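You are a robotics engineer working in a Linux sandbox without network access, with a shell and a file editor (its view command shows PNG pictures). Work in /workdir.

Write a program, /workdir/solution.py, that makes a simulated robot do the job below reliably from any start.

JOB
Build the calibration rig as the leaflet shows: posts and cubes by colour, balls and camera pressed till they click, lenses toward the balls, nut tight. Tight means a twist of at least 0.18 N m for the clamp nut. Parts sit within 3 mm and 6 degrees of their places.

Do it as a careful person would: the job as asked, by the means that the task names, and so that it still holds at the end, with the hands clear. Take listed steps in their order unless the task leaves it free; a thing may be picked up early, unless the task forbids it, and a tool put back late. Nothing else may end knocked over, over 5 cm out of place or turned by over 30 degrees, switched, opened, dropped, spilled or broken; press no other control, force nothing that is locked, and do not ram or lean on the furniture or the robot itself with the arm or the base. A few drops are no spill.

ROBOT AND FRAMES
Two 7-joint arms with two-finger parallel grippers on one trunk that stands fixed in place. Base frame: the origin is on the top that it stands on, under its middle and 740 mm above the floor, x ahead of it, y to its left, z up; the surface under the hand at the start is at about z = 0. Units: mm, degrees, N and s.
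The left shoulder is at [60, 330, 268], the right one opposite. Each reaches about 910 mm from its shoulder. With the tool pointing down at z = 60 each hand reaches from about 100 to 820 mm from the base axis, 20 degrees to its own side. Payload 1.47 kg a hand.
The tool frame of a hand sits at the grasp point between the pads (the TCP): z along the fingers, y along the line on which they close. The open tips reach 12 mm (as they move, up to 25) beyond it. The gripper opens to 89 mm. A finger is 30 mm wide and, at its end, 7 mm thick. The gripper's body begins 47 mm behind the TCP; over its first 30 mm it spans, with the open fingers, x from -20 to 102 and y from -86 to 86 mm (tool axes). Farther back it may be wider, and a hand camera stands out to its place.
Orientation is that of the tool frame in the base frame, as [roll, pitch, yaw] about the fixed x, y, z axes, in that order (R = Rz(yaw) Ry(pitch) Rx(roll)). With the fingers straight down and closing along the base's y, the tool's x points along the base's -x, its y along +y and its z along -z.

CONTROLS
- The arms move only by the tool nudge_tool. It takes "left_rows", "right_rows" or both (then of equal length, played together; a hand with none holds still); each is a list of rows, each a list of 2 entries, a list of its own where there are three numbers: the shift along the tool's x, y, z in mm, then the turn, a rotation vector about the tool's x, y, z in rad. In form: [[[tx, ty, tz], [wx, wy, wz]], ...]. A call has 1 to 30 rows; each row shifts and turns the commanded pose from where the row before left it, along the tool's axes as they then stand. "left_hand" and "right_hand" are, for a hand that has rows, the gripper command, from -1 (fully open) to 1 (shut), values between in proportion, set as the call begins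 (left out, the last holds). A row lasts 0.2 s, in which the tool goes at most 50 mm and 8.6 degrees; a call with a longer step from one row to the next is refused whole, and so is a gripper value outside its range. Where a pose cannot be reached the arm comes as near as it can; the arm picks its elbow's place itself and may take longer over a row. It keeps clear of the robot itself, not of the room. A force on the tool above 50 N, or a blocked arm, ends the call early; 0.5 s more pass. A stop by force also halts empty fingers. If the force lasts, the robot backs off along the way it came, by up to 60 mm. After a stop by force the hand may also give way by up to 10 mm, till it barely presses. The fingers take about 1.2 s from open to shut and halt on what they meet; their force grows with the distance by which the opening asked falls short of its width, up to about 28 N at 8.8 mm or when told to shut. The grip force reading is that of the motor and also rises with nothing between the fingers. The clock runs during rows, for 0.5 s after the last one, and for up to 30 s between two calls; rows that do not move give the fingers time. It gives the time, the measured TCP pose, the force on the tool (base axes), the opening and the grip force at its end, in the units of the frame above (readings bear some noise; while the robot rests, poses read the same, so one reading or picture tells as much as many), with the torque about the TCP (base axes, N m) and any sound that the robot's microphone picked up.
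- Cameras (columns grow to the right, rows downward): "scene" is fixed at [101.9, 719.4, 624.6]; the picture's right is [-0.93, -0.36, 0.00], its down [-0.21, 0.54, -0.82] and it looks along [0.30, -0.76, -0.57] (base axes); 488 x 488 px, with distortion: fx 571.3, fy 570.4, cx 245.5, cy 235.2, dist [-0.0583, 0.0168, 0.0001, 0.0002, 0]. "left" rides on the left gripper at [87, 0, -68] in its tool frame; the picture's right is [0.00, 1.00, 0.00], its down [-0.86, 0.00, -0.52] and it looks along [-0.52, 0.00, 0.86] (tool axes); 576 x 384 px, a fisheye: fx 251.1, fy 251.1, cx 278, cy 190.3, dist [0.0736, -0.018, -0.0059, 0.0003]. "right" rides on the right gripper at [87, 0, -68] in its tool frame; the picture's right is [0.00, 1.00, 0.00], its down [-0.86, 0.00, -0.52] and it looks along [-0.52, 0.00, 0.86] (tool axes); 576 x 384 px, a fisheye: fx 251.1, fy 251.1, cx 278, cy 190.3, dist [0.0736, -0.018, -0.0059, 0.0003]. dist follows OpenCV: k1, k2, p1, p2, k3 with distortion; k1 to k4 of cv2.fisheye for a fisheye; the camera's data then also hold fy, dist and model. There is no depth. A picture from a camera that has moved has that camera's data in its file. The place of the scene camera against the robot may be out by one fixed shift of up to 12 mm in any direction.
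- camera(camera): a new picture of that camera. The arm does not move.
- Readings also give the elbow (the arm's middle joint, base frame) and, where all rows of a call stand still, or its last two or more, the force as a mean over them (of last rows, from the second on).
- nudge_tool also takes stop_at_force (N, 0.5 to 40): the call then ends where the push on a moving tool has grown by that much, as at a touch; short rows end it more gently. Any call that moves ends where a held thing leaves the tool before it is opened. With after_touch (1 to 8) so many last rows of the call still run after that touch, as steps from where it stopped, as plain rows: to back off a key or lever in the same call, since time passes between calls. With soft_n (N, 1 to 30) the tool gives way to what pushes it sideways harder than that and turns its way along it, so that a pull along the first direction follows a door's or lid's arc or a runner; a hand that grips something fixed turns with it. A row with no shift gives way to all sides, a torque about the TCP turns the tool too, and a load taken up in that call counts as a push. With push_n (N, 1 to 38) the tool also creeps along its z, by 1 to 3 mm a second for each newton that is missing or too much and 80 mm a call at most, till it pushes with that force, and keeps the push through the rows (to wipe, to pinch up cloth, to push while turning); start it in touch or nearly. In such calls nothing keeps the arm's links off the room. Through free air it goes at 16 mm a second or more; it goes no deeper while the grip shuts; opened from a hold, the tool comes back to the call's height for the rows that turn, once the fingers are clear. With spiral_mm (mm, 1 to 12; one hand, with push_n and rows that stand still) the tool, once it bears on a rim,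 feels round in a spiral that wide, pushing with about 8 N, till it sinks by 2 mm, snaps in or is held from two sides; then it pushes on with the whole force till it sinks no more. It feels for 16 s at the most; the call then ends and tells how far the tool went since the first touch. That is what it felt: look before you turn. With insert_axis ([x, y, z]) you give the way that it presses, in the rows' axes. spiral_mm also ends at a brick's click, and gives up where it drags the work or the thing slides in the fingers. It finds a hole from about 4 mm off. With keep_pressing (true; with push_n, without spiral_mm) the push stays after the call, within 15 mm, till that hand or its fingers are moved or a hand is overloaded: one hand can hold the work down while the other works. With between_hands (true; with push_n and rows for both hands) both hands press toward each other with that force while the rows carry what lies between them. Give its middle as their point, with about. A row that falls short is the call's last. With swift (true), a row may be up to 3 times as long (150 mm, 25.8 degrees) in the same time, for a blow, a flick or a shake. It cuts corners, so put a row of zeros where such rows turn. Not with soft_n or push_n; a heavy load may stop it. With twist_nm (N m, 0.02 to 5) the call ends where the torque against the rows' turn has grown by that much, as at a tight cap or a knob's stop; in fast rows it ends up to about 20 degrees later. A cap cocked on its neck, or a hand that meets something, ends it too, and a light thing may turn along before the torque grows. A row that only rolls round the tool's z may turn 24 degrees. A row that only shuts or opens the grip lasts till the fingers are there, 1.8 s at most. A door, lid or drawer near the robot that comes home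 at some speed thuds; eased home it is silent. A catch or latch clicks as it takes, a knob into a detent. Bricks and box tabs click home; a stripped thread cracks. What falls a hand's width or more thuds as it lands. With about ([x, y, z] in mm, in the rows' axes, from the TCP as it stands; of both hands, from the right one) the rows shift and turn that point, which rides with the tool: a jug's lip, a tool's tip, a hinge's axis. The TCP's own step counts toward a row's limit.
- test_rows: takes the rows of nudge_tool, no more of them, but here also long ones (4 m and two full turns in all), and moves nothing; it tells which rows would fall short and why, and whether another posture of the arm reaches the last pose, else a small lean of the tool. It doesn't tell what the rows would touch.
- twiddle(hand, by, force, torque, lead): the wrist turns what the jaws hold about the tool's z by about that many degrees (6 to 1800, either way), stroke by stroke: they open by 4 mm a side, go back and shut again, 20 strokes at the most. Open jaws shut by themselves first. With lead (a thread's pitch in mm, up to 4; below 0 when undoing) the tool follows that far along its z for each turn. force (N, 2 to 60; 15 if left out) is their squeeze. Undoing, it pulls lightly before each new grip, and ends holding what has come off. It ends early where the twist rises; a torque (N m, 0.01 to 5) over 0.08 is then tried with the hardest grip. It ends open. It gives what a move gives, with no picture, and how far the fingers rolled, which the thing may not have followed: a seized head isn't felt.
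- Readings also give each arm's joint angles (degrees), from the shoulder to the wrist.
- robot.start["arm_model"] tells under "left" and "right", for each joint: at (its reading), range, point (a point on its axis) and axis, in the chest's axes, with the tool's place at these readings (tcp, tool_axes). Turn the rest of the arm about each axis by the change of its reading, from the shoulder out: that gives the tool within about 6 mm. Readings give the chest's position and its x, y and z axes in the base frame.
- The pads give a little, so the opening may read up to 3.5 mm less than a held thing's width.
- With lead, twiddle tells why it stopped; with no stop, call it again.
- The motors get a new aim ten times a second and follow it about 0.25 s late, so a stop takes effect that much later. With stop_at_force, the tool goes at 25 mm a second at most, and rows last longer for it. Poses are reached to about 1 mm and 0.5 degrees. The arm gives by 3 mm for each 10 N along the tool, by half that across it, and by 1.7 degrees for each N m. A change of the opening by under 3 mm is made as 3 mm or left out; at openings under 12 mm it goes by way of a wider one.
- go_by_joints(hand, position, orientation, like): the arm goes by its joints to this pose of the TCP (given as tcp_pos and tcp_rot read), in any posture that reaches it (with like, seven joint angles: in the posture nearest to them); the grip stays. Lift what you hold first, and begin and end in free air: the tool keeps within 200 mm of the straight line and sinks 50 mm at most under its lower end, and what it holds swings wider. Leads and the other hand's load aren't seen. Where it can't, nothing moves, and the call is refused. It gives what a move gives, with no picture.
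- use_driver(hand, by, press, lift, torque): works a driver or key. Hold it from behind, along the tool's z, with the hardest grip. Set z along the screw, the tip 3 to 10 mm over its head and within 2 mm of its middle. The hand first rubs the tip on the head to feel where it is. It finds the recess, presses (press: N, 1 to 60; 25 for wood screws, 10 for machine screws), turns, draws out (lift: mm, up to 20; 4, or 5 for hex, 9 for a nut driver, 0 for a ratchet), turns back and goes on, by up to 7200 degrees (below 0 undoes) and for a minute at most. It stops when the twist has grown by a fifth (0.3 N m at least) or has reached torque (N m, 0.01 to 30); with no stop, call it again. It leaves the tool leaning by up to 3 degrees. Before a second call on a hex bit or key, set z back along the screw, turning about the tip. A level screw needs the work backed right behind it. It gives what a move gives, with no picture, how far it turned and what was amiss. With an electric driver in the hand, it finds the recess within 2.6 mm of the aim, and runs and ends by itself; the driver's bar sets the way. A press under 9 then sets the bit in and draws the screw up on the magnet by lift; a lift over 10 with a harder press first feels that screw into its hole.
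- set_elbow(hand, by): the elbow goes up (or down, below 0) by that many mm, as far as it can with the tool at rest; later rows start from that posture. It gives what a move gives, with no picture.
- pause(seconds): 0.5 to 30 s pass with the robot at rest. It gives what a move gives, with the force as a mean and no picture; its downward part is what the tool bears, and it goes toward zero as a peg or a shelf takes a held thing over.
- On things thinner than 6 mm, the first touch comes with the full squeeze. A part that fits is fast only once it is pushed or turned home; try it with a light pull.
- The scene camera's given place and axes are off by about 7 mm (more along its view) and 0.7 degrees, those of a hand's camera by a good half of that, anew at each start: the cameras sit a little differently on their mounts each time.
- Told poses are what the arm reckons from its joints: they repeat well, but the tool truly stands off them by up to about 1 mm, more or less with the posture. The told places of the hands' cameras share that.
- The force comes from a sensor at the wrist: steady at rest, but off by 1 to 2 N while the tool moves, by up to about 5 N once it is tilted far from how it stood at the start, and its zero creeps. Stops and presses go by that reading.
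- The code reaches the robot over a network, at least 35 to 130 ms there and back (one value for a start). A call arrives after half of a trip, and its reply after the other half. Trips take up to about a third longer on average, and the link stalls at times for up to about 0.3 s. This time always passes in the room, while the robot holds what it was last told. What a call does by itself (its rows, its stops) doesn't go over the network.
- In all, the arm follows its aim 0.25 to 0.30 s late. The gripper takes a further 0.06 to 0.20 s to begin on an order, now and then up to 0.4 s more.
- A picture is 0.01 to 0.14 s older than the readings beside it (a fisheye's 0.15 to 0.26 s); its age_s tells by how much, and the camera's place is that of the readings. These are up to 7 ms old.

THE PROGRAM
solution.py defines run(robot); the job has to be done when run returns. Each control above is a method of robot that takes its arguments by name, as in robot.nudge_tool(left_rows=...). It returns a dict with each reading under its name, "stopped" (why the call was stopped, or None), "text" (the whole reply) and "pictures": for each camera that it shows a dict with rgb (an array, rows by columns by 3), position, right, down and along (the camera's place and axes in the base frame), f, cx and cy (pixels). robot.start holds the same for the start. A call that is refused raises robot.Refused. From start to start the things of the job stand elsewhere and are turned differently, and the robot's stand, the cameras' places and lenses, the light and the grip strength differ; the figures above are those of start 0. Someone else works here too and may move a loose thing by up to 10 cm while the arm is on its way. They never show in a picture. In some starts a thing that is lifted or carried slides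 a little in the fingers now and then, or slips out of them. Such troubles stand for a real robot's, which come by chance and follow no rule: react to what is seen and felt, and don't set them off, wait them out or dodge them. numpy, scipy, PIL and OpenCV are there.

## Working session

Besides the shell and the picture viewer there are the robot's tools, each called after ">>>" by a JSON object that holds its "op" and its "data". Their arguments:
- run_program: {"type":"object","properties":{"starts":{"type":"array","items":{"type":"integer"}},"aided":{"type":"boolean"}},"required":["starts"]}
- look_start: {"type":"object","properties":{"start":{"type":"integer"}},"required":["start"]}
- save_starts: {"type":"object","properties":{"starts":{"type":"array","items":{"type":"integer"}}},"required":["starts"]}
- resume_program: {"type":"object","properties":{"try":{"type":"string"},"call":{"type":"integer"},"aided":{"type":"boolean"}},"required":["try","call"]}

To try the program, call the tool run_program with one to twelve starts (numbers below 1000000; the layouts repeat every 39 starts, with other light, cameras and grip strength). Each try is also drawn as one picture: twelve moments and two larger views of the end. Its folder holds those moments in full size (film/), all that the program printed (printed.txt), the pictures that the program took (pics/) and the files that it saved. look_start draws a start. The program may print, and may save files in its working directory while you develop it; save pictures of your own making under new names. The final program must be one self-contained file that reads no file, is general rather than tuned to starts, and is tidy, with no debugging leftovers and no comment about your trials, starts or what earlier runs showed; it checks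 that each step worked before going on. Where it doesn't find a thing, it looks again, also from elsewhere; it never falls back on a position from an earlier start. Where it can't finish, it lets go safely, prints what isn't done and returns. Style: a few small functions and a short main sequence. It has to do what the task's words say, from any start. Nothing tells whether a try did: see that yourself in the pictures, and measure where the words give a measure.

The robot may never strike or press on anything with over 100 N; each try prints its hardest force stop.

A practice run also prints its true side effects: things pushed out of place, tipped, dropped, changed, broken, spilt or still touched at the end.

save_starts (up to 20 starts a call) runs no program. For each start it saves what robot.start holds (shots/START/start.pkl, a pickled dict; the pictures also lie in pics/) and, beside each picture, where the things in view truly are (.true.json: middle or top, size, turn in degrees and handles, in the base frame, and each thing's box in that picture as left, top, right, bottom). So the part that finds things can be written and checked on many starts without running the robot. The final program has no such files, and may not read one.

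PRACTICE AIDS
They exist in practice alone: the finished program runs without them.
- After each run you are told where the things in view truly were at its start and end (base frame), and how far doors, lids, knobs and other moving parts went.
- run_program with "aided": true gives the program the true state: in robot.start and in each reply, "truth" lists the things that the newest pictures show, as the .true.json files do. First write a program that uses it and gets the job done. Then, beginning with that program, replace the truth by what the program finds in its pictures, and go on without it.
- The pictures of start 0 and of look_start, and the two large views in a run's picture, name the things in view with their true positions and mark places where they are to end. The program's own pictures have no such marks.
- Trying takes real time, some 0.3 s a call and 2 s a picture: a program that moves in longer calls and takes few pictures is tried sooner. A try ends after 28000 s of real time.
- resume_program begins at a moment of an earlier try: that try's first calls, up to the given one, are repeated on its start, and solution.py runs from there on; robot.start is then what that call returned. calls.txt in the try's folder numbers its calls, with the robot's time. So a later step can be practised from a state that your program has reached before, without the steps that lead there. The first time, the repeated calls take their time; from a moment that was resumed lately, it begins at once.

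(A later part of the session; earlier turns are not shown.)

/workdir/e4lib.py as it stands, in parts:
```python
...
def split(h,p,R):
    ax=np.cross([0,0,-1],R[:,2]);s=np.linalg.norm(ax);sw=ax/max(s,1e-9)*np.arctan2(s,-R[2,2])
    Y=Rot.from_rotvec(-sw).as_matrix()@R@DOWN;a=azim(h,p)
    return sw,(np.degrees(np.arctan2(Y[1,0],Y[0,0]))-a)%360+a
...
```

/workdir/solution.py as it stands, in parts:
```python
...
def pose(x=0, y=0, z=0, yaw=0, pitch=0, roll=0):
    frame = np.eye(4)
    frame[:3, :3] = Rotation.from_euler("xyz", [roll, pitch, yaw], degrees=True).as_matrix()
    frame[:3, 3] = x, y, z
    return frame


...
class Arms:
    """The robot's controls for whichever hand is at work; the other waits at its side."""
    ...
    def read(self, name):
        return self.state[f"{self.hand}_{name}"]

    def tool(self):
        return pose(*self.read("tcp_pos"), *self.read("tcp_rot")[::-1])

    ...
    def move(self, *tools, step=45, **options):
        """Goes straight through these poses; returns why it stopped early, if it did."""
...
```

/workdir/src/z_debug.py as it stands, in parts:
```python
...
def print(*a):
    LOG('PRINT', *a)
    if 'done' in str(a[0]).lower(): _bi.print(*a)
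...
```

View /tmp/s_040_start102.png

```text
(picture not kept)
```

```bash
cd /workdir && sed -n '91,$p' src/c_plan.py
```

```text
MAST_IN_STAND = replace(MAST, shape=Shape(MAST.shape.solids + STAND))
TRAY = Shape([box(68, 42, (0, 7), "grey"),
              *[rod(8.2, (6.9, 7.1)).at(pose(x, y)) for x in (-52, 0, 52) for y in (-28, 28)]])


# ---------------------------------------------------------------- room to move

SHOULDER = dict(left=np.array([60.0, 330, 268]), right=np.array([60.0, -330, 268]))
OTHER = dict(left="right", right="left")
TRUNK = [rod(48, (0, 115)).at(pose(-15)), box((-130, 62), 27, (0, 115)), box((-150, 10), 22, (0, 600))]
ARM_FEET = [rod(60, (0, 200), sides=32).at(pose(x - 4, y)) for x, y, _ in SHOULDER.values()]
RACK = [box(68, 42, (0, 17)), box(81, 8, (0, 6))]
EASEL = [box((x, x + 4), 212, (0, 12 + 1.73 * x)) for x in range(0, 160, 4)]
WALL = box((-45, 400), 1500, (0, 900))
BEHIND_EASEL = pose(205)
BARE, SNUG, CLEAR, ROOMY, AMPLE, CRUISING = range(6)


class Heights:
    """The tops of all things on a grid, grown sideways and upward by a ladder of margins.

    It also holds where the hands wait, and the tool poses that have failed.
    """
    CORNER, CELL, SIZE = np.array([-400, -950]), 2, (700, 950)
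    MARGINS = [(0, 0), (2, 1), (6, 2), (18, 12), (50, 50)]

    def __init__(self, things, parked, failed):
        tops = self.draw(things + TRUNK + ARM_FEET)
        ladder = [spread(tops, side // self.CELL) + up for side, up in self.MARGINS]
        cruising = np.max([spread(self.draw(things), 26 // self.CELL) + 30, ladder[CLEAR] + 1,
                           spread(self.draw(ARM_FEET), 26 // self.CELL)], 0).clip(60)
        self.tops, self.parked, self.failed = np.stack([*ladder, cruising]), parked, list(failed)

    def draw(self, solids):
        tops = np.zeros(self.SIZE, np.float32)
        for solid in sorted(solids, key=lambda solid: solid.corners[:, 2].max()):
            outline = ((solid.corners[:, :2] - self.CORNER) / self.CELL)[:, ::-1].round().astype(np.int32)
            cv2.fillConvexPoly(tops, cv2.convexHull(outline), solid.corners[:, 2].max())
        return tops

    def gap(self, points, margin):
        """How far the points lie above the tops."""
        cells = np.clip((points[..., :2] - self.CORNER) / self.CELL + 0.5, 0, np.subtract(self.SIZE, 1)).astype(int)
        return points[..., 2] - self.tops[margin, cells[..., 0], cells[..., 1]]


def shell(solids, spacing):
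    """Points all over the solids' surfaces."""
    points = []
    for solid in solids:
        ends = zip(solid.corners.min(0), solid.corners.max(0))
        grid = np.array(list(product(*[np.linspace(low, high, int((high - low) / spacing) + 2) for low, high in ends])))
        outside = (grid @ solid.planes[:, :3].T + solid.planes[:, 3]).max(1)
        points += [solid.corners, grid[(outside < 0.1) & (outside > -0.6 * spacing)]]
    return np.unique(np.vstack(points).round(2), axis=0)


@lru_cache
def hand_points(width, play):
    """Points on a hand that closes by so much to this width."""
    return np.vstack([shell(fingers(width) + fingers(min(width + play, 89)), 12), shell(HAND, 19)])


def foot_gap(points):
    """How far the points lie outside the bulge round an arm's foot that the robot keeps its hands out of."""
    x, y, z = np.moveaxis(points, -1, 0)
    return np.sqrt((x - x.clip(36, 75)) ** 2 + (abs(y) - 330) ** 2 + (z - z.clip(55, 200)) ** 2) - 72


def headroom(tools, width, play, heights, margin):
    """How far the hand stays clear of all things, its tips with this margin and the rest with the next."""
    points = hand_points(width, play)
    moved = carry(tools, points)
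    return np.minimum(heights.gap(moved, margin + (points[:, 2] < -20)), foot_gap(moved) - 2 * margin).min(-1)


def raised(tool, height):
    """The pose so much higher; beside an arm's foot, which bulges, it lies straight back along the fingers."""
    beside = min(norm((tool[:3, 3] - shoulder)[:2]) for shoulder in SHOULDER.values()) < 135
    return tool @ pose(z=height / tool[2, 2]) if beside else pose(z=height) @ tool


def arm_shape(hand, places, pointing):
    """Wrist point, forearm direction and the side the hand is offset to, with the elbow up."""
    side = across((places - SHOULDER[hand]) * (1, 1, 0), pointing)
    for _ in range(5):
        wrist = places - 247 * pointing - 76 * side
        line = wrist - SHOULDER[hand]
        dip = np.arccos(np.clip((norm(line) ** 2 + 351.2 ** 2 - 297.7 ** 2) / (702.4 * norm(line)), -1, 1)) + 0.22
        forearm = unit(line) * np.cos(dip)[:, None] - across(UP, unit(line)) * np.sin(dip)[:, None]
        side = across(forearm, pointing)
    return wrist, forearm, side


def arm_cost(hand, tools, heights):
    """How awkward the tool poses are for this arm; infinite where it can't or mustn't go."""
    places, pointing = tools[:, :3, 3], tools[:, :3, 2]
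    wrist, forearm, side = arm_shape(hand, places, pointing)
    line = wrist - SHOULDER[hand]
    bend, roll = angle(forearm, pointing), angle(side, tools[:, :3, 0])
    twist = angle(np.cross(forearm, pointing), np.cross(UP, line))
    limb = np.stack([places, places - 120 * pointing, wrist + 76 * side, wrist, wrist - 100 * forearm, wrist - 200 * forearm])
    other_arm = np.linspace(SHOULDER[OTHER[hand]], heights.parked[OTHER[hand]], 3)[:, None, None]
    apart = norm((limb - other_arm)[..., :2]).min((0, 1))
    lens = norm(((tools @ LENS[:, 3])[:, :3] - SHOULDER[OTHER[hand]])[:, :2])
    strain = np.stack([ramp(norm(line[:, :2]), 230, 150), ramp(norm(line), 520, 615), ramp(bend, 30, 12), ramp(bend, 120, 150),
                       ramp(twist, 60, 100), ramp(roll, 60, 160), ramp(apart, 280, 200), ramp(lens, 200, 155),
                       ramp(heights.gap(limb[2:], AMPLE).min(0), 30, 0)])
    return np.where(strain.max(0) < 1, (strain ** 2).sum(0), np.inf)


def tool_cost(tools, widths, heights, hands):
    """For each hand, what it costs to put the tool at these poses; infinite where it would touch."""
    tilt, slant = angle(tools[:, :3, 2], -UP), abs(90 - angle(tools[:, :3, 1], UP))
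    cost = np.full((len(hands), len(tools)), np.inf)
    for width in np.unique(widths):
        tips = carry(tools, fingers(width)[0].corners * (1, 0, 1))
        fair = np.flatnonzero((widths == width) & (tilt < 62) & (slant < 35) & (tips[..., 2].min(1) > 1))
        cost[:, fair] = [arm_cost(hand, tools[fair], heights) for hand in hands]
        fair = fair[np.isfinite(cost[:, fair]).any(0)]
        for play, margin, price in ((PLAY, CLEAR, 0.6), (PLAY, SNUG, 50), (LEAST_PLAY, SNUG, 5), (LEAST_PLAY, BARE, np.inf)):
            batches = np.array_split(tools[fair], len(fair) // 100 + 1)
            gaps = np.concatenate([headroom(batch, width, play, heights, margin) for batch in batches])
            cost[:, fair] += np.where(gaps < -300, np.inf, np.where(gaps < 0, price, 0))
            fair = fair[gaps < 0]
    for tool in heights.failed:
        off = norm((tools - tool)[:, :3, 3])
        cost += 15 * (off < 35) * ramp(abs(tools[:, :3, 1] @ tool[:3, 1]), 0.7, 1) + 15 * ramp(off, 10, 0)
    return cost + (tilt / 40) ** 2 + tilt / 60 + slant ** 0.5 * ramp(slant, 0, 12)


def grip_cost(kind, frames, heights, hands, grips):
    """The cost of holding the part at these frames, by frame, hand, turn of the part and grip."""
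    costs = np.full((len(frames), len(hands), kind.symmetry, len(grips[0])), np.inf)
    for frame, cost in zip(frames, costs):
        tools = (frame @ kind.turns)[:, None] @ grips[0]
        level = (tools[..., 2, 2] < -0.4) & (abs(tools[..., 2, 1]) < (0.17 if kind.symmetry == ROUND else 0.6))
        cost[:, level] = tool_cost(tools[level], np.broadcast_to(grips[1], level.shape)[level], heights, hands)
    return costs + grips[2] / 2


def rest_frames(kind, frame, heights):
    """Ways to lay the part down at a few bare places between the arms, and ways to hold it there just as it is."""
    spots = np.array(list(product(range(160, 520, 15), range(-330, 331, 15), [0])), float)
    ring, centre = rod(kind.shape.radius + 5, (13,)).corners, kind.shape.centre(frame)
    room = sum((heights.gap(spots[:, None] + ring * (k, k, 1), ROOMY) > 0).all(1) / 2 ** k for k in (0, 0.5, 1, 1.5, 2, 3))
    chosen = []
    for spot in spots[np.argsort(norm(spots - centre) - 300 * room)]:
        bare = (heights.gap(spot + np.vstack([ring, ring * (0.4, 0.4, 1)]), ROOMY) > 0).all()
        if bare and all(norm(spot - other) > 130 for other in chosen):
            chosen.append(spot)
    stable = kind.stances(kind.rests[:2] if kind is BALL else kind.rests + kind.falls, 45)
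    lowered = pose(*-centre[:2], 12 - lowest(kind.shape, frame)) @ frame
    return [np.reshape([pose(*spot) @ stance for spot in chosen[:3] for stance in stances], (-1, 4, 4))
            for stances in (stable, [pose(yaw=yaw) @ lowered for yaw in range(0, 360, 90)])]


@dataclass
class Plan:
    """Take the part with this grip at source and carry it to target: its seat, or a place to grip it anew."""
    hand: str
    grip: np.ndarray
    width: float
    source: np.ndarray
    target: np.ndarray
    seated: bool
    cost: float


def coaxial(grips):
    return (angle(grips[..., :3, 2], -UP) < 4) & (norm(grips[..., :2, 3]) < 2.5)


def plan_move(kind, frame, seat, heights, hands):
    """The cheapest way to the seat; where no grip serves both ends, the first leg of one by way of the bench."""
    frames, grips = np.array([frame, seat]), kind.grips
    costs = grip_cost(kind, frames, heights, hands, grips)
    if kind.finish == "twist":
        costs[1][..., ~coaxial(grips[0])] = np.inf
    legs = np.zeros(1)
    if not (costs.min(2).sum(0) < 7).any():
        stable, loose = rest_frames(kind, frame, heights)
        frames = np.concatenate([frames, stable, loose])
        costs = np.concatenate([costs, grip_cost(kind, frames[2:], heights, hands, grips)])
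        legs = np.array([0] + [100.0] * (len(frames) - 2))
        for _ in range(4):
            onward = (costs[1:].min(2) + legs[:, None, None]).min(0)
            legs[1:][:len(stable)] = (costs[2:][:len(stable)].min(2) + onward).min((1, 2)) + 2
    total = costs[0].min(1) + costs[1:].min(2) + legs[:, None, None] + 0.3 * np.arange(len(hands))[:, None]
    end, hand, grip = np.unravel_index(total.argmin(), total.shape)
    source, target = [frames[k] @ kind.turns[costs[k, hand, :, grip].argmin()] for k in (0, end + 1)]
    return Plan(hands[hand], grips[0][grip], grips[1][grip], source, target, end == 0, total.min())


def ranked(tools, cost):
    return tools[np.argsort(cost)[:np.isfinite(cost).sum()]]


def placings(kind, plan, frames, heights):
    """Tool poses that put the held part at one of these frames, the best first."""
    cost = grip_cost(kind, frames, heights, [plan.hand], [plan.grip[None], plan.width, 0])
    return ranked((frames[:, None] @ kind.turns @ plan.grip).reshape(-1, 4, 4), cost.ravel())


def stroke_starts(body):
    """Poses of the shut fingers just behind these points, to push them along x."""
    tools = np.array([pose(pitch=pitch, roll=roll) @ DOWN @ pose(yaw=yaw)
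                      for pitch, roll, yaw in product((0, 25, -25), (0, 20, -20, 35, -35), range(0, 360, 90))])
    tips = carry(tools, shell(fingers(0), 4))
    tools[:, :3, 3] = (0, body[:, 1].mean(), 0) - tools[:, :3, 2] * (0, tip_reach(0), 0)
    tools[:, 2, 3] = body[:, 2].min() + 3 - tips[..., 2].min(1)
    beside = tips[..., 2] + tools[:, 2:3, 3] < body[:, 2].max() + 3
    tools[:, 0, 3] = body[:, 0].min() - 3 - np.where(beside, tips[..., 0], -np.inf).max(1)
    return np.vstack([pose(y=aside) @ tools for aside in (0, 6, -6)])


def plan_shove(kind, frame, heights, hands):
    """The cost, the hand and the tool poses of the best stroke that pushes the part toward open bench."""
    centre, body = kind.shape.centre(frame), carry(frame, kind.shape.corners)
    floor = centre * (1, 1, 0) + body[:, 2].min() * UP
    rings = np.vstack([rod(kind.shape.radius + extra, (5,)).corners + floor for extra in (0, 15, 30)])
    strokes = [(np.inf, None, None)]
    for heading, length in product([pose(yaw=yaw) for yaw in range(0, 360, 15)], (35, 70)):
        track = np.array([pose(*far * heading[:3, 0]) for far in np.linspace(0, length, 4)])
        if heights.gap(carry(track, (body + floor) / 2), BARE).min() > -2:
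            starts = heading @ stroke_starts(carry(heading.T, body))
            tools = np.array([starts @ pose(z=-50), starts @ pose(z=-25), *track[:, None] @ starts])
            cost = np.mean([tool_cost(poses, np.zeros(len(poses)), heights, hands) for poses in tools], 0)
            cost += 150 * np.mean(heights.gap(carry(track[-1], rings), CLEAR) < 0) + np.arange(cost.shape[1]) / 400
            hand, best = np.unravel_index(cost.argmin(), cost.shape)
            strokes.append((cost.min(), hands[hand], tools[[0, 2, -1], best]))
    return min(strokes, key=lambda stroke: stroke[0])


def viewpoints(target, distance, heights, hand, outline, taken):
    """Tool poses that show the target aslant, from other sides than the views already taken; the best first."""
    aim = pose(pitch=-25)[:3, 2]
    yaws, pitches, stretches = np.array(list(product(range(0, 360, 15), (0, -16, 20), (1, 1.25, 1.6, 2.1)))).T
    tools = np.array([pose(*target, yaw=yaw, pitch=pitch) @ DOWN @ pose(*-(LENS[:3, 3] + distance * stretch * aim))
                      for yaw, pitch, stretch in zip(yaws, pitches, stretches)])
    sights = (tools @ LENS)[:, :3, 3] - target
    hidden = (heights.gap(target + sights[:, None] * np.linspace(0.25, 1, 40)[:, None], CLEAR) < 0).any(1)
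    cramped = np.minimum(*[heights.gap(carry(tools, outline), margin) for margin in (ROOMY, CRUISING)]).min(1) < 0
    alike = sum(ramp(angle(sights, view.eye() - target), 70, 0) for view in taken)
    cost = arm_cost(hand, tools, heights) + abs(angle(sights, UP) - 41) / 20
    cost += 3 * stretches + 4 * hidden + 5 * alike + np.where(cramped, np.inf, 0)
    return ranked(tools, cost)


def to_polar(hand, tool):
    """Bearing, distance and height from the shoulder, the tool's lean as seen from there, and the wrist's roll."""
    x, y, _ = tool[:3, 3] - SHOULDER[hand]
    bearing, side = np.arctan2(y, x), arm_shape(hand, tool[None, :3, 3], tool[None, :3, 2])[2][0]
    lean = Rotation.from_rotvec(-bearing * UP).apply(tool[:3, 2])
    return np.array([bearing, np.hypot(x, y), tool[2, 3], *lean, np.arctan2(-side @ tool[:3, 1], side @ tool[:3, 0])])


def from_polar(hand, rows):
    bearing, distance, height, roll = rows[:, [0, 1, 2, 6]].T
    places = np.stack([distance * np.cos(bearing), distance * np.sin(bearing), height], 1) + SHOULDER[hand] * (1, 1, 0)
    pointing = unit(Rotation.from_rotvec(bearing[:, None] * UP).apply(rows[:, 3:6]))
    side = arm_shape(hand, places, pointing)[2]
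    front = side * np.cos(roll)[:, None] + np.cross(pointing, side) * np.sin(roll)[:, None]
    tools = np.tile(np.eye(4), (len(rows), 1, 1))
    tools[:, :3] = np.stack([front, np.cross(pointing, front), pointing, places], -1)
    return tools


def detours(first, last):
    """Ways between two polar poses, the straightest first; others swing in or out and turn the hand sooner or later."""
    random, thirds = np.random.default_rng(0), np.array([[1 / 3], [2 / 3]])
    sweep = min(abs(last - first)[0], 3) / 2
    for freedom in np.linspace(0, 1, 40) ** 0.5:
        stops = first + (last - first) * np.clip(thirds + freedom * random.uniform(-1.2, 1.2, 5)[[0, 1, 2, 3, 3, 3, 4]], 0, 1)
        chord = np.maximum(stops[:, 1] * np.cos(sweep) / np.cos(sweep / 3), np.minimum(stops[:, 1], 280))
        stops[:, 1] = chord + freedom * (random.choice([first[1], last[1], 220, 300, 370, 440]) - chord)
        corners = [first, *stops, last]
        yield np.vstack([np.linspace(a, b, int(max(abs(b - a) * (10, 0.025, 0.025, 8, 8, 8, 6))) + 1, endpoint=False)
                         for a, b in zip(corners, corners[1:])] + [last])


def route(hand, start, goal, heights, points):
    """Tool poses that go up, round the shoulder and over all things till above the goal; or None."""
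    best, least = None, np.inf
    for rows in detours(to_polar(hand, start), to_polar(hand, goal)):
        tools = from_polar(hand, rows)
        lift = -heights.gap(carry(tools, points), CRUISING)
        tools[:, 2, 3] += maximum_filter1d((lift * (lift < 380 - tools[:, 2:3, 3])).max(1).clip(0), 3)
        touching, near = [heights.gap(carry(tools, points), margin).min(1) < 0 for margin in (CLEAR, ROOMY)]
        faults = near.sum() + np.isinf(arm_cost(hand, tools[1:-1], heights)).sum()
        if not touching[2 * touching[0]:].any() and faults < least:
            best, least = tools, faults
        if least == 0:
            break
    return best
```

```bash
cd /workdir && awk '$1>478 && $1<563 {printf "%s:%.1f%s ", $1, $2-p, ($4=="nudge_tool"?"":substr($4,1,3))} {p=$2}' runs/040_start102/calls.txt; echo; cat src/z_debug.py | cut -c1-200 | head -70; cat runs/03[2-5]*/log.txt | grep -o "heard.*" | cut -c1-40 | sort | uniq -c | sort -rn | head
```

```text
479:1.1pau 480:0.1cam 481:2.3 482:0.9 483:3.5 484:3.4 485:1.1pau 486:0.1cam 487:1.0 488:2.2 489:0.8 490:0.8 491:0.8 492:1.5 493:1.4 494:1.2 495:1.1go_ 496:3.4 497:3.2 498:2.8 499:1.1pau 500:0.0cam 501:1.5 502:0.8 503:0.8 504:1.2 505:2.3 506:1.4 507:2.2 508:1.4 509:2.2 510:1.5 511:2.5 512:1.5 513:2.0 514:1.4 515:2.6 516:1.4 517:2.3 518:1.4 519:2.3 520:1.6 521:2.2 522:1.6 523:2.5 524:1.4 525:2.1 526:1.6 527:2.4 528:1.4 529:2.3 530:1.6 531:2.0 532:1.7 533:2.3 534:1.6 535:2.4 536:1.4 537:2.2 538:1.6 539:2.6 540:1.4 541:2.0 542:1.7 543:3.0 544:1.0 545:1.0 546:1.0 547:1.0 548:1.3 549:1.2 550:2.0 551:1.1 552:2.2 553:2.1 554:1.4go_ 555:2.2 556:3.5 557:1.2 558:1.4 559:1.8 560:1.9 561:1.0pau 562:0.1cam 


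import pickle as _pk, time as _tm, builtins as _bi, traceback as _tb
np.set_printoptions(precision=1, suppress=True, linewidth=200)
_log = open('log.txt', 'w', buffering=1); _t0 = _tm.time(); _meta = []; _G = {}
def LOG(*a): _bi.print('%4.0f' % (_tm.time() - _t0), *a, file=_log)
def desc(T): return 'None' if T is None else '%s %s' % (T[:3, 3].round(1), Rotation.from_matrix(T[:3, :3]).as_euler('ZYX', degrees=True).round(1))
class _Spy:
    def __init__(s, r): s.r, s.start, s.Refused, s.n = r, r.start, r.Refused, 0
    def __getattr__(s, name):
        def f(**k):
            s.n += 1; a = _G['arms']; h = a.hand
            l = getattr(s.r, name)(**k)
            who = '<'.join(x.name for x in _tb.extract_stack()[::-1][1:7] if x.name not in ('call', 'nudge', 'view', 'picture', 'w', 'run', '<module>'))
            if name == 'camera':
                _meta.append(dict(call=s.n, hand=h, who=who, pic={k: v for k, v in l['pictures'][h].items() if k != 'rgb'}, mount=a.cameras[h].mount.copy(), grey=a.cameras[h].grey,
                                  width=a.read('width'), tool=a.tool(), truth=l.get('truth'), note=dict(_G.get('note', {}))))
                _pk.dump(_meta, open('meta.pkl', 'wb')); LOG('  #%d PIC %d %s' % (s.n, len(_meta) - 1, who)); _G['truth'] = l.get('truth')
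            elif 'time' in l:
                txt = ' / '.join(x for x in l['text'].split('\n') if not x.startswith(('time', 'left_', 'right_', 'chest', 'left joints', 'right joints', 'stopped in', 'the commanded')))
                if name != 'pause' or txt: LOG('  #%d %s %s t%.0f' % (s.n, who, h[0], l['time']), l[h + '_tcp_pos'], l[h + '_tcp_rot'], 'F', l[h + '_contact_force'], 'w', l[h + '_width'],
                    'J', np.round(l[h + '_joint angles']).astype(int).tolist(), 'STOP ' + l['stopped'][:90] if l['stopped'] else '', txt[:260])
            return l
        return f
_ai = Arms.__init__
def _init(s, r):
    _G['arms'] = s
    for h in SHOULDER: r.start.setdefault('pictures', {}).setdefault(h, dict(rgb=np.full((384, 576, 3), 128)))
    _ai(s, _Spy(r))
def _restore(robot, blob):
    import base64
    st = _pk.loads(base64.b64decode(blob)); arms, bench = Arms(robot), Bench(); K = {k.name: k for k in ORDER}
    arms.hand = st['hand']
    for h, (g, m) in st['cams'].items(): arms.cameras[h].grey, arms.cameras[h].mount = g, m
    bench.base, bench.leaflet, bench.fixtures = st['base'], st['leaflet'], [Solid(c) for c in st['fix']]
    bench.wall = st.get('wall', bench.leaflet @ BEHIND_EASEL)
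    bench.loose = {K[k]: v for k, v in st['loose'].items()}; bench.built = [(K[k], i) for k, i in st['built']]
    return arms, bench
import warnings; warnings.filterwarnings('ignore', 'Gimbal')
Arms.__init__ = _init
def print(*a):
    LOG('PRINT', *a)
    if 'done' in str(a[0]).lower(): _bi.print(*a)
_NM = {'mast': 'camera mast', 'orange cube': 'orange tag cube', 'green cube': 'green tag cube', 'ball': 'marker ball', 'bracket': 'camera bracket', 'nut': 'clamp nut', 'camera': 'stereo camera'}
def _tr(kind, T):
    c = carry(T, kind.shape.corners); c = (c.min(0) + c.max(0)) / 2
    t = [t for t in _G.get('truth') or [] if t['name'] == _NM.get(kind.name, kind.name) and norm(c - t['centre']) < 25]
    return 'truth-est %s yaw %s tilt %s' % (t[0]['centre'] - c, t[0]['yaw'], t[0]['tilt']) if t else ''
def _wrap(name, before=None, after=None):
    f = globals()[name]
    def w(*a, **k):
        b = before(*a, **k) if before else None
        r = f(*a, **k)
        if after: after(r, b, *a, **k)
        return r
    globals()[name] = w
_ev = []
def _note(what, **k): _ev.append(dict(what=what, pic=len(_meta) - 1, **k)); _pk.dump(_ev, open('ev.pkl', 'wb'))
def _state(arms, bench): return dict(base=bench.base, leaflet=bench.leaflet, wall=bench.wall, fix=[s.corners for s in bench.fixtures], loose={k.name: list(v) for k, v in bench.loose.items()},
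    built=[(k.name, i) for k, i in bench.built], hand=arms.hand, cams={h: (c.grey, c.mount) for h, c in arms.cameras.items()}, call=arms.robot.n)
_wrap('calibrate', None, lambda r, b, bench, v: LOG('CAL', desc(bench.base), 'mount', desc(v[0].camera.mount), ['%.2f' % match(BASE, bench.base, [x]) for x in v[:3]]))
_wrap('find_parts', None, lambda r, b, kind, rests, spots, views, *a: LOG('FIND', kind.name, len(spots), ['%s %.2f' % (kind.shape.centre(f).astype(int), match(kind.shape, f, views)) for f in r[:9]]))
_wrap('install', lambda arms, bench, kind, i, att: (_G.update(bench=bench), LOG('INSTALL', kind.name, i, 'call', arms.robot.n, 'MB', __import__('resource').getrusage(0).ru_maxrss // 1024, 'cpu %.0f' %
_wrap('inspect', None, lambda r, b, arms, bench, kind: (LOG('SEEN', kind.name, desc(bench.loose[kind][0]), '%.2f' % match(kind.shape, bench.loose[kind][0], r), _tr(kind, bench.loose[kind][0])), _note(
_wrap('pick', lambda arms, bench, kind, p, v: LOG('PLAN', kind.name, p.hand, 'seated' if p.seated else 'VIA ' + desc(p.target), 'cost %.1f w %.1f' % (p.cost, p.width), 'tilts %.0f %.0f' % (angle((p.so
_wrap('plan_shove', None, lambda r, b, kind, frame, *a: LOG('PLAN SHOVE', r[:2], r[2] is not None and [desc(x) for x in r[2]]))
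def _cg(r, g, arms, kind, p, view):
    a, b = np.linalg.inv(g), np.linalg.inv(p.grip); T = arms.tool(); view = View(view.picture, view.camera, arms.read('width'), True)
    LOG('GRIP', kind.name, 'foot', (b - a)[:3, 3], 'rot', Rotation.from_matrix((b @ g)[:3, :3]).as_rotvec(degrees=True), '%.2f->%.2f' % (match(kind.shape, T @ a, [view], .5), match(kind.shape, T @ b, 
    _note('grip', kind=kind.name, before=T @ a, frame=T @ b)
    333 heard: snap
      2 heard: thud
```

```bash
cd /workdir && cat src/e_bench.py
```

```text
# ---------------------------------------------------------------- knowing the bench

LIKELY, SURE, CERTAIN = 0.12, 0.25, 0.33
STANDING = np.array([1, 1, 0.5, 0, 0, 1])
LEANING = np.array([1, 1, 1, 0.8, 0.8, 1])
FINE = (1, 1, 1, 3, 3, 3)
DRAWINGS = [box(210, (10, 300), (-1, 0)).at(SHEET)]


class Bench:
    """Where things are: the frames of the loose parts by kind, and the seats that are filled."""

    def __init__(self):
        self.base = self.leaflet = self.wall = None
        self.fixtures = [box((100, 800), 800, (0, 130))]
        self.loose = {kind: [] for kind in ORDER}
        self.built, self.upset, self.parked = [], set(), dict(SHOULDER)
        self.failed, self.misses = [], 0

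    def mark_built(self, kind, index):
        self.built.append((kind, index))
        self.failed, self.misses = [], 0

    @contextmanager
    def trying(self, tool):
        """Notes the tool pose as one to avoid if there is a setback."""
        try:
            yield
        except Setback:
            self.failed.append(tool)
            raise

    def missing(self, kind):
        return [index for index in range(len(kind.seats)) if (kind, index) not in self.built]

    def frames(self, kind):
        return self.loose[kind] + [self.base @ kind.seats[index] for other, index in self.built if other is kind]

    def solids(self):
        parts = [(kind.shape.solids, frame) for kind in ORDER for frame in self.frames(kind)]
        parts += [(BASE.solids, self.base), (EASEL, self.leaflet), ([WALL], self.wall)]
        return self.fixtures + [solid.at(frame) for solids, frame in parts for solid in solids]

    def heights(self):
        return Heights(self.solids(), self.parked, self.failed)

    def without_next(self, kind):
        """The heights round the next loose part of this kind."""
        frame = self.loose[kind].pop(0)
        heights = self.heights()
        self.loose[kind].insert(0, frame)
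        return heights

    def spots(self, centre, radius):
        """Places within reach where a further part could lie, on the bench or on something else."""
        spots = spots_near(centre, radius, 5)
        spots = spots[(spots[:, 0] > -80) & (norm(abs(spots) - SHOULDER["left"]) < 750)]
        floor = -self.heights().gap(spots, BARE)
        ledge = (floor > 0) & (floor < 140) & (carry(np.linalg.inv(self.leaflet), spots)[:, 0] * (floor > 20) <= 0)
        return np.vstack([spots[floor < 20], (spots + floor[:, None] * UP)[ledge]])


def spots_near(centre, radius, step):
    offsets = np.array(list(product(*[np.arange(-radius, radius + 1, step)] * 2, [0])))
    return offsets[norm(offsets) <= radius] + np.multiply(centre, (1.0, 1, 0))


def stood_at(spots, stances, most=np.inf):
    """Each stance at each spot, or a random choice of so many."""
    count = len(spots) * len(stances)
    spot, stance = np.divmod(np.random.default_rng(0).choice(count, min(count, most), replace=False), len(stances))
    frames = stances[stance]
    frames[:, :3, 3] += spots[spot]
    return frames


def match(shape, frame, views, slack=1.0):
    return score(shape, frame[None], views, slack)[0]


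def find_large(shape, views, centre, radius, step=20, freedom=ON_TABLE):
    """The pose of the base, the leaflet or the tray, or None."""
    frames = stood_at(spots_near(centre, radius, step), np.array([pose(yaw=yaw) for yaw in range(0, 360, 8)]))
    if shape is LEAFLET:
        facing = angle(frames[:, :3] @ SHEET[:, 2], views[0].eye() - frames[:, :3, 3]) < 75
        frames = frames[facing & (angle(frames[:, :3, 0], frames[:, :3, 3]) < 60)]
    frame = search(shape, frames, views, step / 2, freedom, count=32)[0]
    return fit(shape, frame, views, 2 * freedom) if match(shape, frame, views, 2) > 0.2 else None


def find_wall(nearest, views):
    """The pose of the wall, at or behind the nearest that it can have, by the shadow along its foot."""
    walls = nearest @ [pose(yaw=yaw) @ pose(3.7 * abs(yaw) + gap) for yaw in range(-20, 21) for gap in range(-35, 135, 5)]
    foot, shadow, count = np.linspace((0, -600, 0), (0, 600, 0), 60), 0, 40
    for view in views:
        light = np.log(view.rgb().mean(2) + 0.1)
        before, at, above = [view.cells(view.project(carry(walls, foot + shift))) for shift in ((-30, 0, 0), 0, 20 * UP)]
        shown = view.open[before] * view.open[above]
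        shadow += dot(ramp(np.minimum(light[before], light[above]) - light[at], 0, 0.1), shown)
        count += shown.sum(1)
    return walls[np.argmax(shadow / count)] if max(shadow / count) > 0.35 else nearest


def promising(shape, spots, views):
    """The spots at which most views show some edge and the shape's main colour."""
    votes, shown = np.zeros((2, len(spots)))
    for view in views:
        colour = spread(view.features[BINS + COLOURS.index(shape.solids[0].colour)], 8)
        cue = (colour > 43) & (cv2.blur(view.features[:BINS].max(0), (25, 25)) > 2)
        cells = view.cells(view.project(spots + 15 * UP))
        weight = view.open[cells] / norm(spots - view.eye()) ** 4
        votes += weight * cue[cells]
        shown += weight
    return spots[votes > 0.55 * shown]


def best_frame(kind, rests, spots, views, freedom, effort):
    """The frame near these spots, all close together, that matches the part best."""
    best = search(kind.shape, stood_at(spots, kind.stances(rests), effort), views, 3, freedom)[0]
    if kind.fallen(rests):
        best = search(kind.shape, kind.twins(best, np.linspace(-0.3, 0.3, 13) * kind.shape.radius), views, 2, freedom, 8)[0]
    return best


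def find_parts(kind, rests, spots, views, count, freedom, centre):
    """The frames near these spots that match the part, the best and nearest to the centre first."""
    shape, spots, found = kind.shape, promising(kind.shape, spots, views), []
    frames = stood_at(spots, kind.stances(rests), 120000)
    peaks = shape.centre(frames[np.argsort(-score(shape, frames, views, 3))])
    while len(found) < count and len(peaks):
        found.append(best_frame(kind, rests, spots[norm((spots - peaks[0])[:, :2]) < 14], views, freedom, 4000))
        peaks = peaks[(norm(peaks - peaks[0]) > 18) & (norm(peaks - shape.centre(found[-1])) > 18)]
    found = [frame for frame in found if match(shape, frame, views, 2) > LIKELY]
    found.sort(key=lambda frame: (norm(frame[:3, 3] - centre) / 1500) ** 2 - match(shape, frame, views))
    return [frame for k, frame in enumerate(found) if all(norm(shape.centre(frame - other)) > 20 for other in found[:k])]


def floors_near(centre, radius, heights):
    """The levels on which a part of this size may rest; off the base's plate also the bench and the holders' holes."""
    tops = -heights.gap(spots_near(centre, radius, 4), BARE).round()
    bare = [PLATE_TOP] if tops.min() == PLATE_TOP else [0, 3]
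    return np.union1d(bare, tops[(tops > centre[2] - radius - 5) & (tops < centre[2] + 5)])


def measure(kind, centre, views, heights=None):
    """The pose of the part that lies at about this place, or None; with the heights round it, it may have fallen there.

    The less likely ways to lie, and those that rest on nothing, have to match better.
    """
    shape, radius, floors = kind.shape, 8, np.array([0, 3])
    ways = [([rest], STANDING, 0) for rest in kind.rests] + [(kind.rests, LEANING, 0.04)]
    if heights:
        radius, floors = 10 + shape.radius / 3, floors_near(centre, shape.radius, heights)
        ways += [(kind.rests + kind.falls, STANDING, 0.02), (kind.leans, LEANING, 0.06)]
    spots = np.vstack([spots_near(centre, radius, 4) + z * UP for z in floors])
    best, merit = None, -np.inf
    for rests, freedom, doubt in ways:
        frame = fit(shape, best_frame(kind, rests, spots, views, freedom, 30000), views, FINE)
        frame = right_way_round(kind, frame, views) if kind.fallen(rests) else frame
        agreement, afloat = match(shape, frame, views), 0.1 * ramp(abs(floors - lowest(shape, frame)).min(), 1, 5)
        if agreement > max(merit + doubt + afloat, SURE):
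            best, merit = levelled(kind, frame), agreement - doubt - afloat
    return best


def right_way_round(kind, frame, views):
    """Of the flips that look alike, the one whose mark shows best; in doubt the most upright."""
    flips = kind.twins(frame, [0])
    marks = [sum(mark_score(kind.shape, flip, view) for view in views) for flip in flips]
    merit = marks + 100 * score(kind.shape, flips, views, 1) + 20 * flips[:, 2, 2] ** 3
    return fit(kind.shape, flips[merit.argmax()], views, FINE)


def levelled(kind, frame):
    """The frame without the slight tilts that measuring leaves, and not sunk into the bench; a round part gets a level y axis."""
    if kind.symmetry == ROUND:
        frame = frame @ pose(yaw=np.degrees(np.arctan2(frame[2, 1], frame[2, 0])))
    steep = 2 if kind is BALL else np.argmax(abs(frame[2, :3]))
    axis = frame[:3, steep] * np.sign(frame[2, steep])
    if angle(axis, UP) < (40 if kind is BALL else 180 / kind.shape.radius):
        frame = kind.shape.moved(frame, np.r_[0, 0, 0, unit(np.cross(axis, UP)) * angle(axis, UP)])
    return pose(z=max(-lowest(kind.shape, frame), 0)) @ frame


def change_to(arms, bench, hand):
    """Sets this hand to work; the other goes as far out to its side as it can."""
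    if hand != arms.hand:
        places = product((80, 100, 120, 60, 40, 20, 0, -20, -40), (430, 340, 260))
        tools = arms.around(sorted(places, key=lambda place: -place[1] * np.sin(np.radians(place[0] + 5))), 290, 0)
        bench.parked[arms.hand] = arms.reach_one(tools, bench.heights())[:3, 3]
        arms.hand = hand


def picture(arms, bench):
    """A view in which the leaflet's drawings and what the hand holds are left out."""
    view = arms.view()
    view.cover(DRAWINGS, bench.leaflet)
    if arms.load is not None:
        view.cover([Solid(arms.load)], arms.tool())
    return view


def look_at(arms, bench, target, distance, count=1, views=()):
    """These views and so many more of the target."""
    heights, views = bench.heights(), list(views)
    for _ in range(count):
        arms.reach_one(viewpoints(target, distance, heights, arms.hand, arms.outline(), views), heights)
        views.append(picture(arms, bench))
    return views


def get_bearings(arms, bench):
    """Finds the leaflet and the base in the first pictures, turning the wrists for more if need be.

    Returns the view that showed the leaflet.
    """
    views = {hand: View(arms.robot.start["pictures"][hand], arms.cameras[hand], 89) for hand in SHOULDER}
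    for hand in [*SHOULDER] * 5:
        if hand not in views:
            arms.hand = hand
            place = to_polar(hand, arms.tool())
            turns = np.linspace(0, 1.2 if place[6] < 1.6 else -4.4, 5)
            arms.move(*from_polar(hand, place + turns[:, None] * np.eye(7)[6]))
        view = views.pop(hand, None) or arms.view()
        if bench.leaflet is None:
            bench.leaflet, sight = find_large(LEAFLET, [view], (550, 0, 0), 400, freedom=STANDING), view
        if bench.base is None:
            bench.base = find_large(BASE, [view], (350, 0, 0), 350, freedom=STANDING)
        if bench.base is not None and bench.leaflet is not None:
            return sight
    raise Setback("the base or the leaflet is nowhere to be seen")


def calibrate(bench, views):
    """Finds how a hand's camera really sits, from its views of the base."""
    clear = [view for view in views[3:] if view.shows(carry(bench.base, BASE.corners)).mean() > 0.8]
    for slack, used in ((10, views[:3]), (2, views[:3] + clear)):
        frames = [search(BASE, bench.base[None], [view], slack, np.array([1, 1, 1, 0.05, 0.05, 0.2]))[0] for view in used]
        frames = [fit(BASE, frame, [view], (5, 5, 5, 1, 1, 1), reach=4) for frame, view in zip(frames, used)]
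        views[0].camera.mount, bench.base = fit_mount(BASE, frames, used)


def scan(arms, bench, attempt=0):
    """Views all round the hand's shoulder; they differ from attempt to attempt."""
    heights, views = bench.heights(), []
    bearings = sorted(range(-80, 90, 38), reverse=bool(abs(arms.tool()[1, 3]) > 400))
    for tool in arms.around(product(bearings, [(300, 430, 360)[attempt % 3]]), 270, -90 * (-1) ** attempt):
        with suppress(Setback):
            arms.travel(tool, heights)
            views.append(picture(arms, bench))
    return views


def find_holders(bench, views):
    """The solids of the mast's stand, of the rack under the posts and of the tray beside it."""
    holders = [(STAND, frame) for frame in bench.loose[MAST]]
    posts = np.array([frame[:3, 3] for kind in POSTS for frame in bench.loose[kind]])
    if len(posts):
        posts = posts[norm(posts - np.median(posts, 0)) <= max(120, norm(posts - np.median(posts, 0)).min())]
        (x, y), sides, yaw = cv2.minAreaRect(posts[:, :2].astype(np.float32))
        holders += [(RACK, pose(x, y, yaw=yaw + 90 * (sides[0] < sides[1]))),
                    (TRAY.solids[:1] + RACK[1:], find_large(TRAY, views, (x, y, 0), 170, 10))]
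    return [solid.at(frame) for solids, frame in holders if frame is not None for solid in solids]


def take_stock(bench, views):
    """Finds the parts as they stand at first, and their holders."""
    bench.fixtures = [box(135, 80, (0, 30)).at(bench.base)]
    centre = bench.base[:3, 3]
    for kind in ORDER:
        found = find_parts(MAST_IN_STAND if kind is MAST else kind, kind.rests, bench.spots(centre, 750), views,
                           2 * len(kind.seats) + 10, STANDING, centre)
        bench.loose[kind] = found[:len(kind.seats)]
    bench.fixtures = find_holders(bench, views)


def first_survey(arms, bench):
    """Calibrates both hand cameras and looks over the whole bench."""
    first_view, views = get_bearings(arms, bench), []
    bench.wall = bench.leaflet @ BEHIND_EASEL
    for _ in SHOULDER:
        change_to(arms, bench, OTHER[arms.hand])
        own = []
        for x in (-60, 70, 0):
            own = look_at(arms, bench, carry(bench.base, [(x, 0, PLATE_TOP)])[0], 250, views=own)
        own += scan(arms, bench)
        calibrate(bench, own)
        views += own
    bench.leaflet = search(LEAFLET, pose(z=-bench.leaflet[2, 3])[None] @ bench.leaflet, [first_view], 12)[0]
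    bench.wall = find_wall(bench.leaflet @ BEHIND_EASEL, views)
    take_stock(bench, views)


def nearer_hand(place):
    """The hand that looks at this place more easily."""
    return min(SHOULDER, key=lambda hand: norm(place - SHOULDER[hand]))


def leads(arms, bench, kind, place, attempt):
    """Where a further part of this kind may lie: round this place, or without one anywhere on the bench."""
    if place is None:
        views = scan(arms, bench, attempt)
        change_to(arms, bench, OTHER[arms.hand])
        views += scan(arms, bench, attempt)
        place, radius = bench.base[:3, 3], 750
    else:
        change_to(arms, bench, nearer_hand(place))
        views, radius = look_at(arms, bench, place * (1, 1, 0), 260, 3), 230
    for view, frame in product(views, bench.frames(kind)):
        view.cover(kind.shape.solids, frame)
    rests = 5 * (kind.rests + kind.falls) + kind.leans
    return find_parts(kind, rests, bench.spots(place, radius), views, 10 + radius // 30, LEANING, place)[:3]


def look_for(arms, bench, kind, place, attempt):
    """Looks for a part that has gone astray, first near the place, and checks each lead from close by."""
    known = bench.loose[kind]
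    bench.upset.add(kind)
    for area in [place] * (place is not None) + [None]:
        for lead in leads(arms, bench, kind, area, attempt):
            bench.loose[kind] = [lead] + known
            with suppress(Lost, Setback):
                change_to(arms, bench, nearer_hand(lead[:3, 3]))
                views = inspect(arms, bench, kind)
                if match(kind.shape, bench.loose[kind][0], views) > (CERTAIN if attempt < 5 else SURE):
                    return
            bench.loose[kind] = known


def inspect(arms, bench, kind):
    """Measures the next loose part from two sides, or from four if it may have fallen over."""
    centre, upset = kind.shape.centre(bench.loose[kind][0]), kind in bench.upset
    views = look_at(arms, bench, centre, 160, 4 if upset else 2)
    frame = measure(kind, centre, views, upset and bench.without_next(kind))
    if frame is None or any(norm(kind.shape.centre(frame - other)) < 10 for other in bench.frames(kind)[1:]):
        del bench.loose[kind][0]
        raise Lost("it isn't where it was seen", centre)
    bench.loose[kind][0] = frame
    return views


def locate_base(arms, bench, views):
    """Updates the base's pose, looking again from elsewhere if these views don't show it where it was."""
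    frame = bench.base
    for distance in (260, 350, 450, None):
        if frame is not None:
            frame = fit(BASE, frame, views, 0.4 * ON_TABLE)
            if match(BASE, frame, views) > SURE:
                bench.base = frame
                return
        if distance:
            views = look_at(arms, bench, BASE.centre(bench.base), distance, views=views)[-1:]
            still = match(BASE, bench.base, views, 2) > CERTAIN
            frame = bench.base if still else find_large(BASE, views, bench.base[:3, 3], distance / 2)
```

```bash
cd /workdir && cat > /tmp/t_c.py <<'EOF'


def run(robot):
    arms = Arms.__new__(Arms)
    arms.robot, arms.state, arms.hand = robot, robot.start, "right"
    arms.load, arms.least_width, arms.clicked, arms.way_back = None, 0, False, {}
    def tell(tag, look=False):
        l = arms.state
        txt = ' / '.join(x for x in l['text'].split('\n') if not x.startswith(('time', 'left_', 'right_', 'chest', 'left joints', 'right joints')))
        print(tag, arms.read("tcp_pos"), arms.read("tcp_rot"), arms.read("contact_force"), arms.read("width"), txt[:200])
        if look:
            print([(t["name"], t["centre"], t["tilt"]) for t in robot.camera(camera="right").get("truth") or [] if abs(t["centre"][0] - 252) < 15 and abs(t["centre"][1] + 200) < 15])
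    tell("start", True)
    arms.move(pose(z=36) @ arms.tool(), step=6)
    tell("lifted", True)
EOF
cat src/[a-y]_*.py /tmp/t_c.py > solution.py
```

```text
(no output)
```

>>> {"op": "resume_program", "data": {"try": "040_start102", "call": 549, "aided": true}}

```text
start 102: the program ran to its end; ended at 916 s after 3 calls; force stops 0; side effects: rig ball2 is still touched; picture: runs/041_start102/film.png
truly, at the start (base frame, mm): rig base middle [277.0, -141.0, 17.0], turned 0.0 degrees; red post middle [392.0, -442.0, 29.0], turned -90.0 degrees; yellow post middle [392.0, -338.0, 39.0], turned -90.0 degrees; blue post middle [448.0, -390.0, 49.0], turned -90.0 degrees; red post middle [392.0, -390.0, 29.0], turned -90.0 degrees; blue post middle [448.0, -442.0, 49.0], turned -90.0 degrees; yellow post middle [448.0, -338.0, 39.0], turned -90.0 degrees; green tag cube middle [160.0, 25.0, 17.0], turned -53.0 degrees; orange tag cube middle [236.0, 130.0, 17.0], turned -66.0 degrees; camera mast middle [460.0, 70.0, 66.0], turned -90.0 degrees; camera bracket middle [445.0, 223.0, 9.0], turned 71.0 degrees; marker ball middle [334.0, -267.0, 11.0], turned -23.0 degrees; marker ball middle [152.0, -274.0, 11.0], turned 84.0 degrees; marker ball middle [116.0, -466.0, 11.0], turned -63.0 degrees; marker ball middle [328.0, -338.0, 19.0], turned -90.0 degrees; marker ball middle [328.0, -390.0, 19.0], turned -90.0 degrees
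truly, at the end (base frame, mm): rig base middle [277.0, -142.0, 17.0], turned 1.0 degrees; red post middle [389.0, -100.0, 38.0], turned 5.0 degrees; yellow post middle [251.0, -84.0, 48.0], turned -31.0 degrees; blue post middle [321.0, -83.0, 58.0], turned -139.0 degrees; red post middle [248.0, -200.0, 65.0], turned 22.0 degrees; blue post middle [390.0, -180.0, 58.0], turned -17.0 degrees; yellow post middle [322.0, -199.0, 48.0], turned -29.0 degrees; green tag cube middle [188.0, -199.0, 29.0], turned -89.0 degrees; orange tag cube middle [185.0, -87.0, 29.0], turned 1.0 degrees; camera mast middle [168.0, -143.0, 75.0], turned 1.0 degrees; camera bracket middle [445.0, 223.0, 9.0], turned 71.0 degrees; marker ball middle [334.0, -267.0, 11.0], turned -23.0 degrees; marker ball middle [389.0, -100.0, 73.0], turned 2.0 degrees; marker ball middle [247.0, -200.0, 100.0], turned -151.0 degrees; marker ball middle [328.0, -338.0, 19.0], turned -90.0 degrees; marker ball middle [328.0, -390.0, 19.0], turned -90.0 degrees
start [261.0, -217.6, 82.5] [179.9, -40.2, 120.7] [-1.1, -0.3, 29.2] 24.4 
[('red post', [253.0, -200.0, 38.0], 1), ('marker ball', [252.0, -202.0, 73.0], 6)]
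lifted [256.2, -216.0, 108.7] [-179.9, -39.2, 120.6] [1.9, 1.4, -0.9] 24.8 heard: snap
[('red post', [248.0, -200.0, 65.0], 2), ('marker ball', [247.0, -200.0, 100.0], 2)]
```

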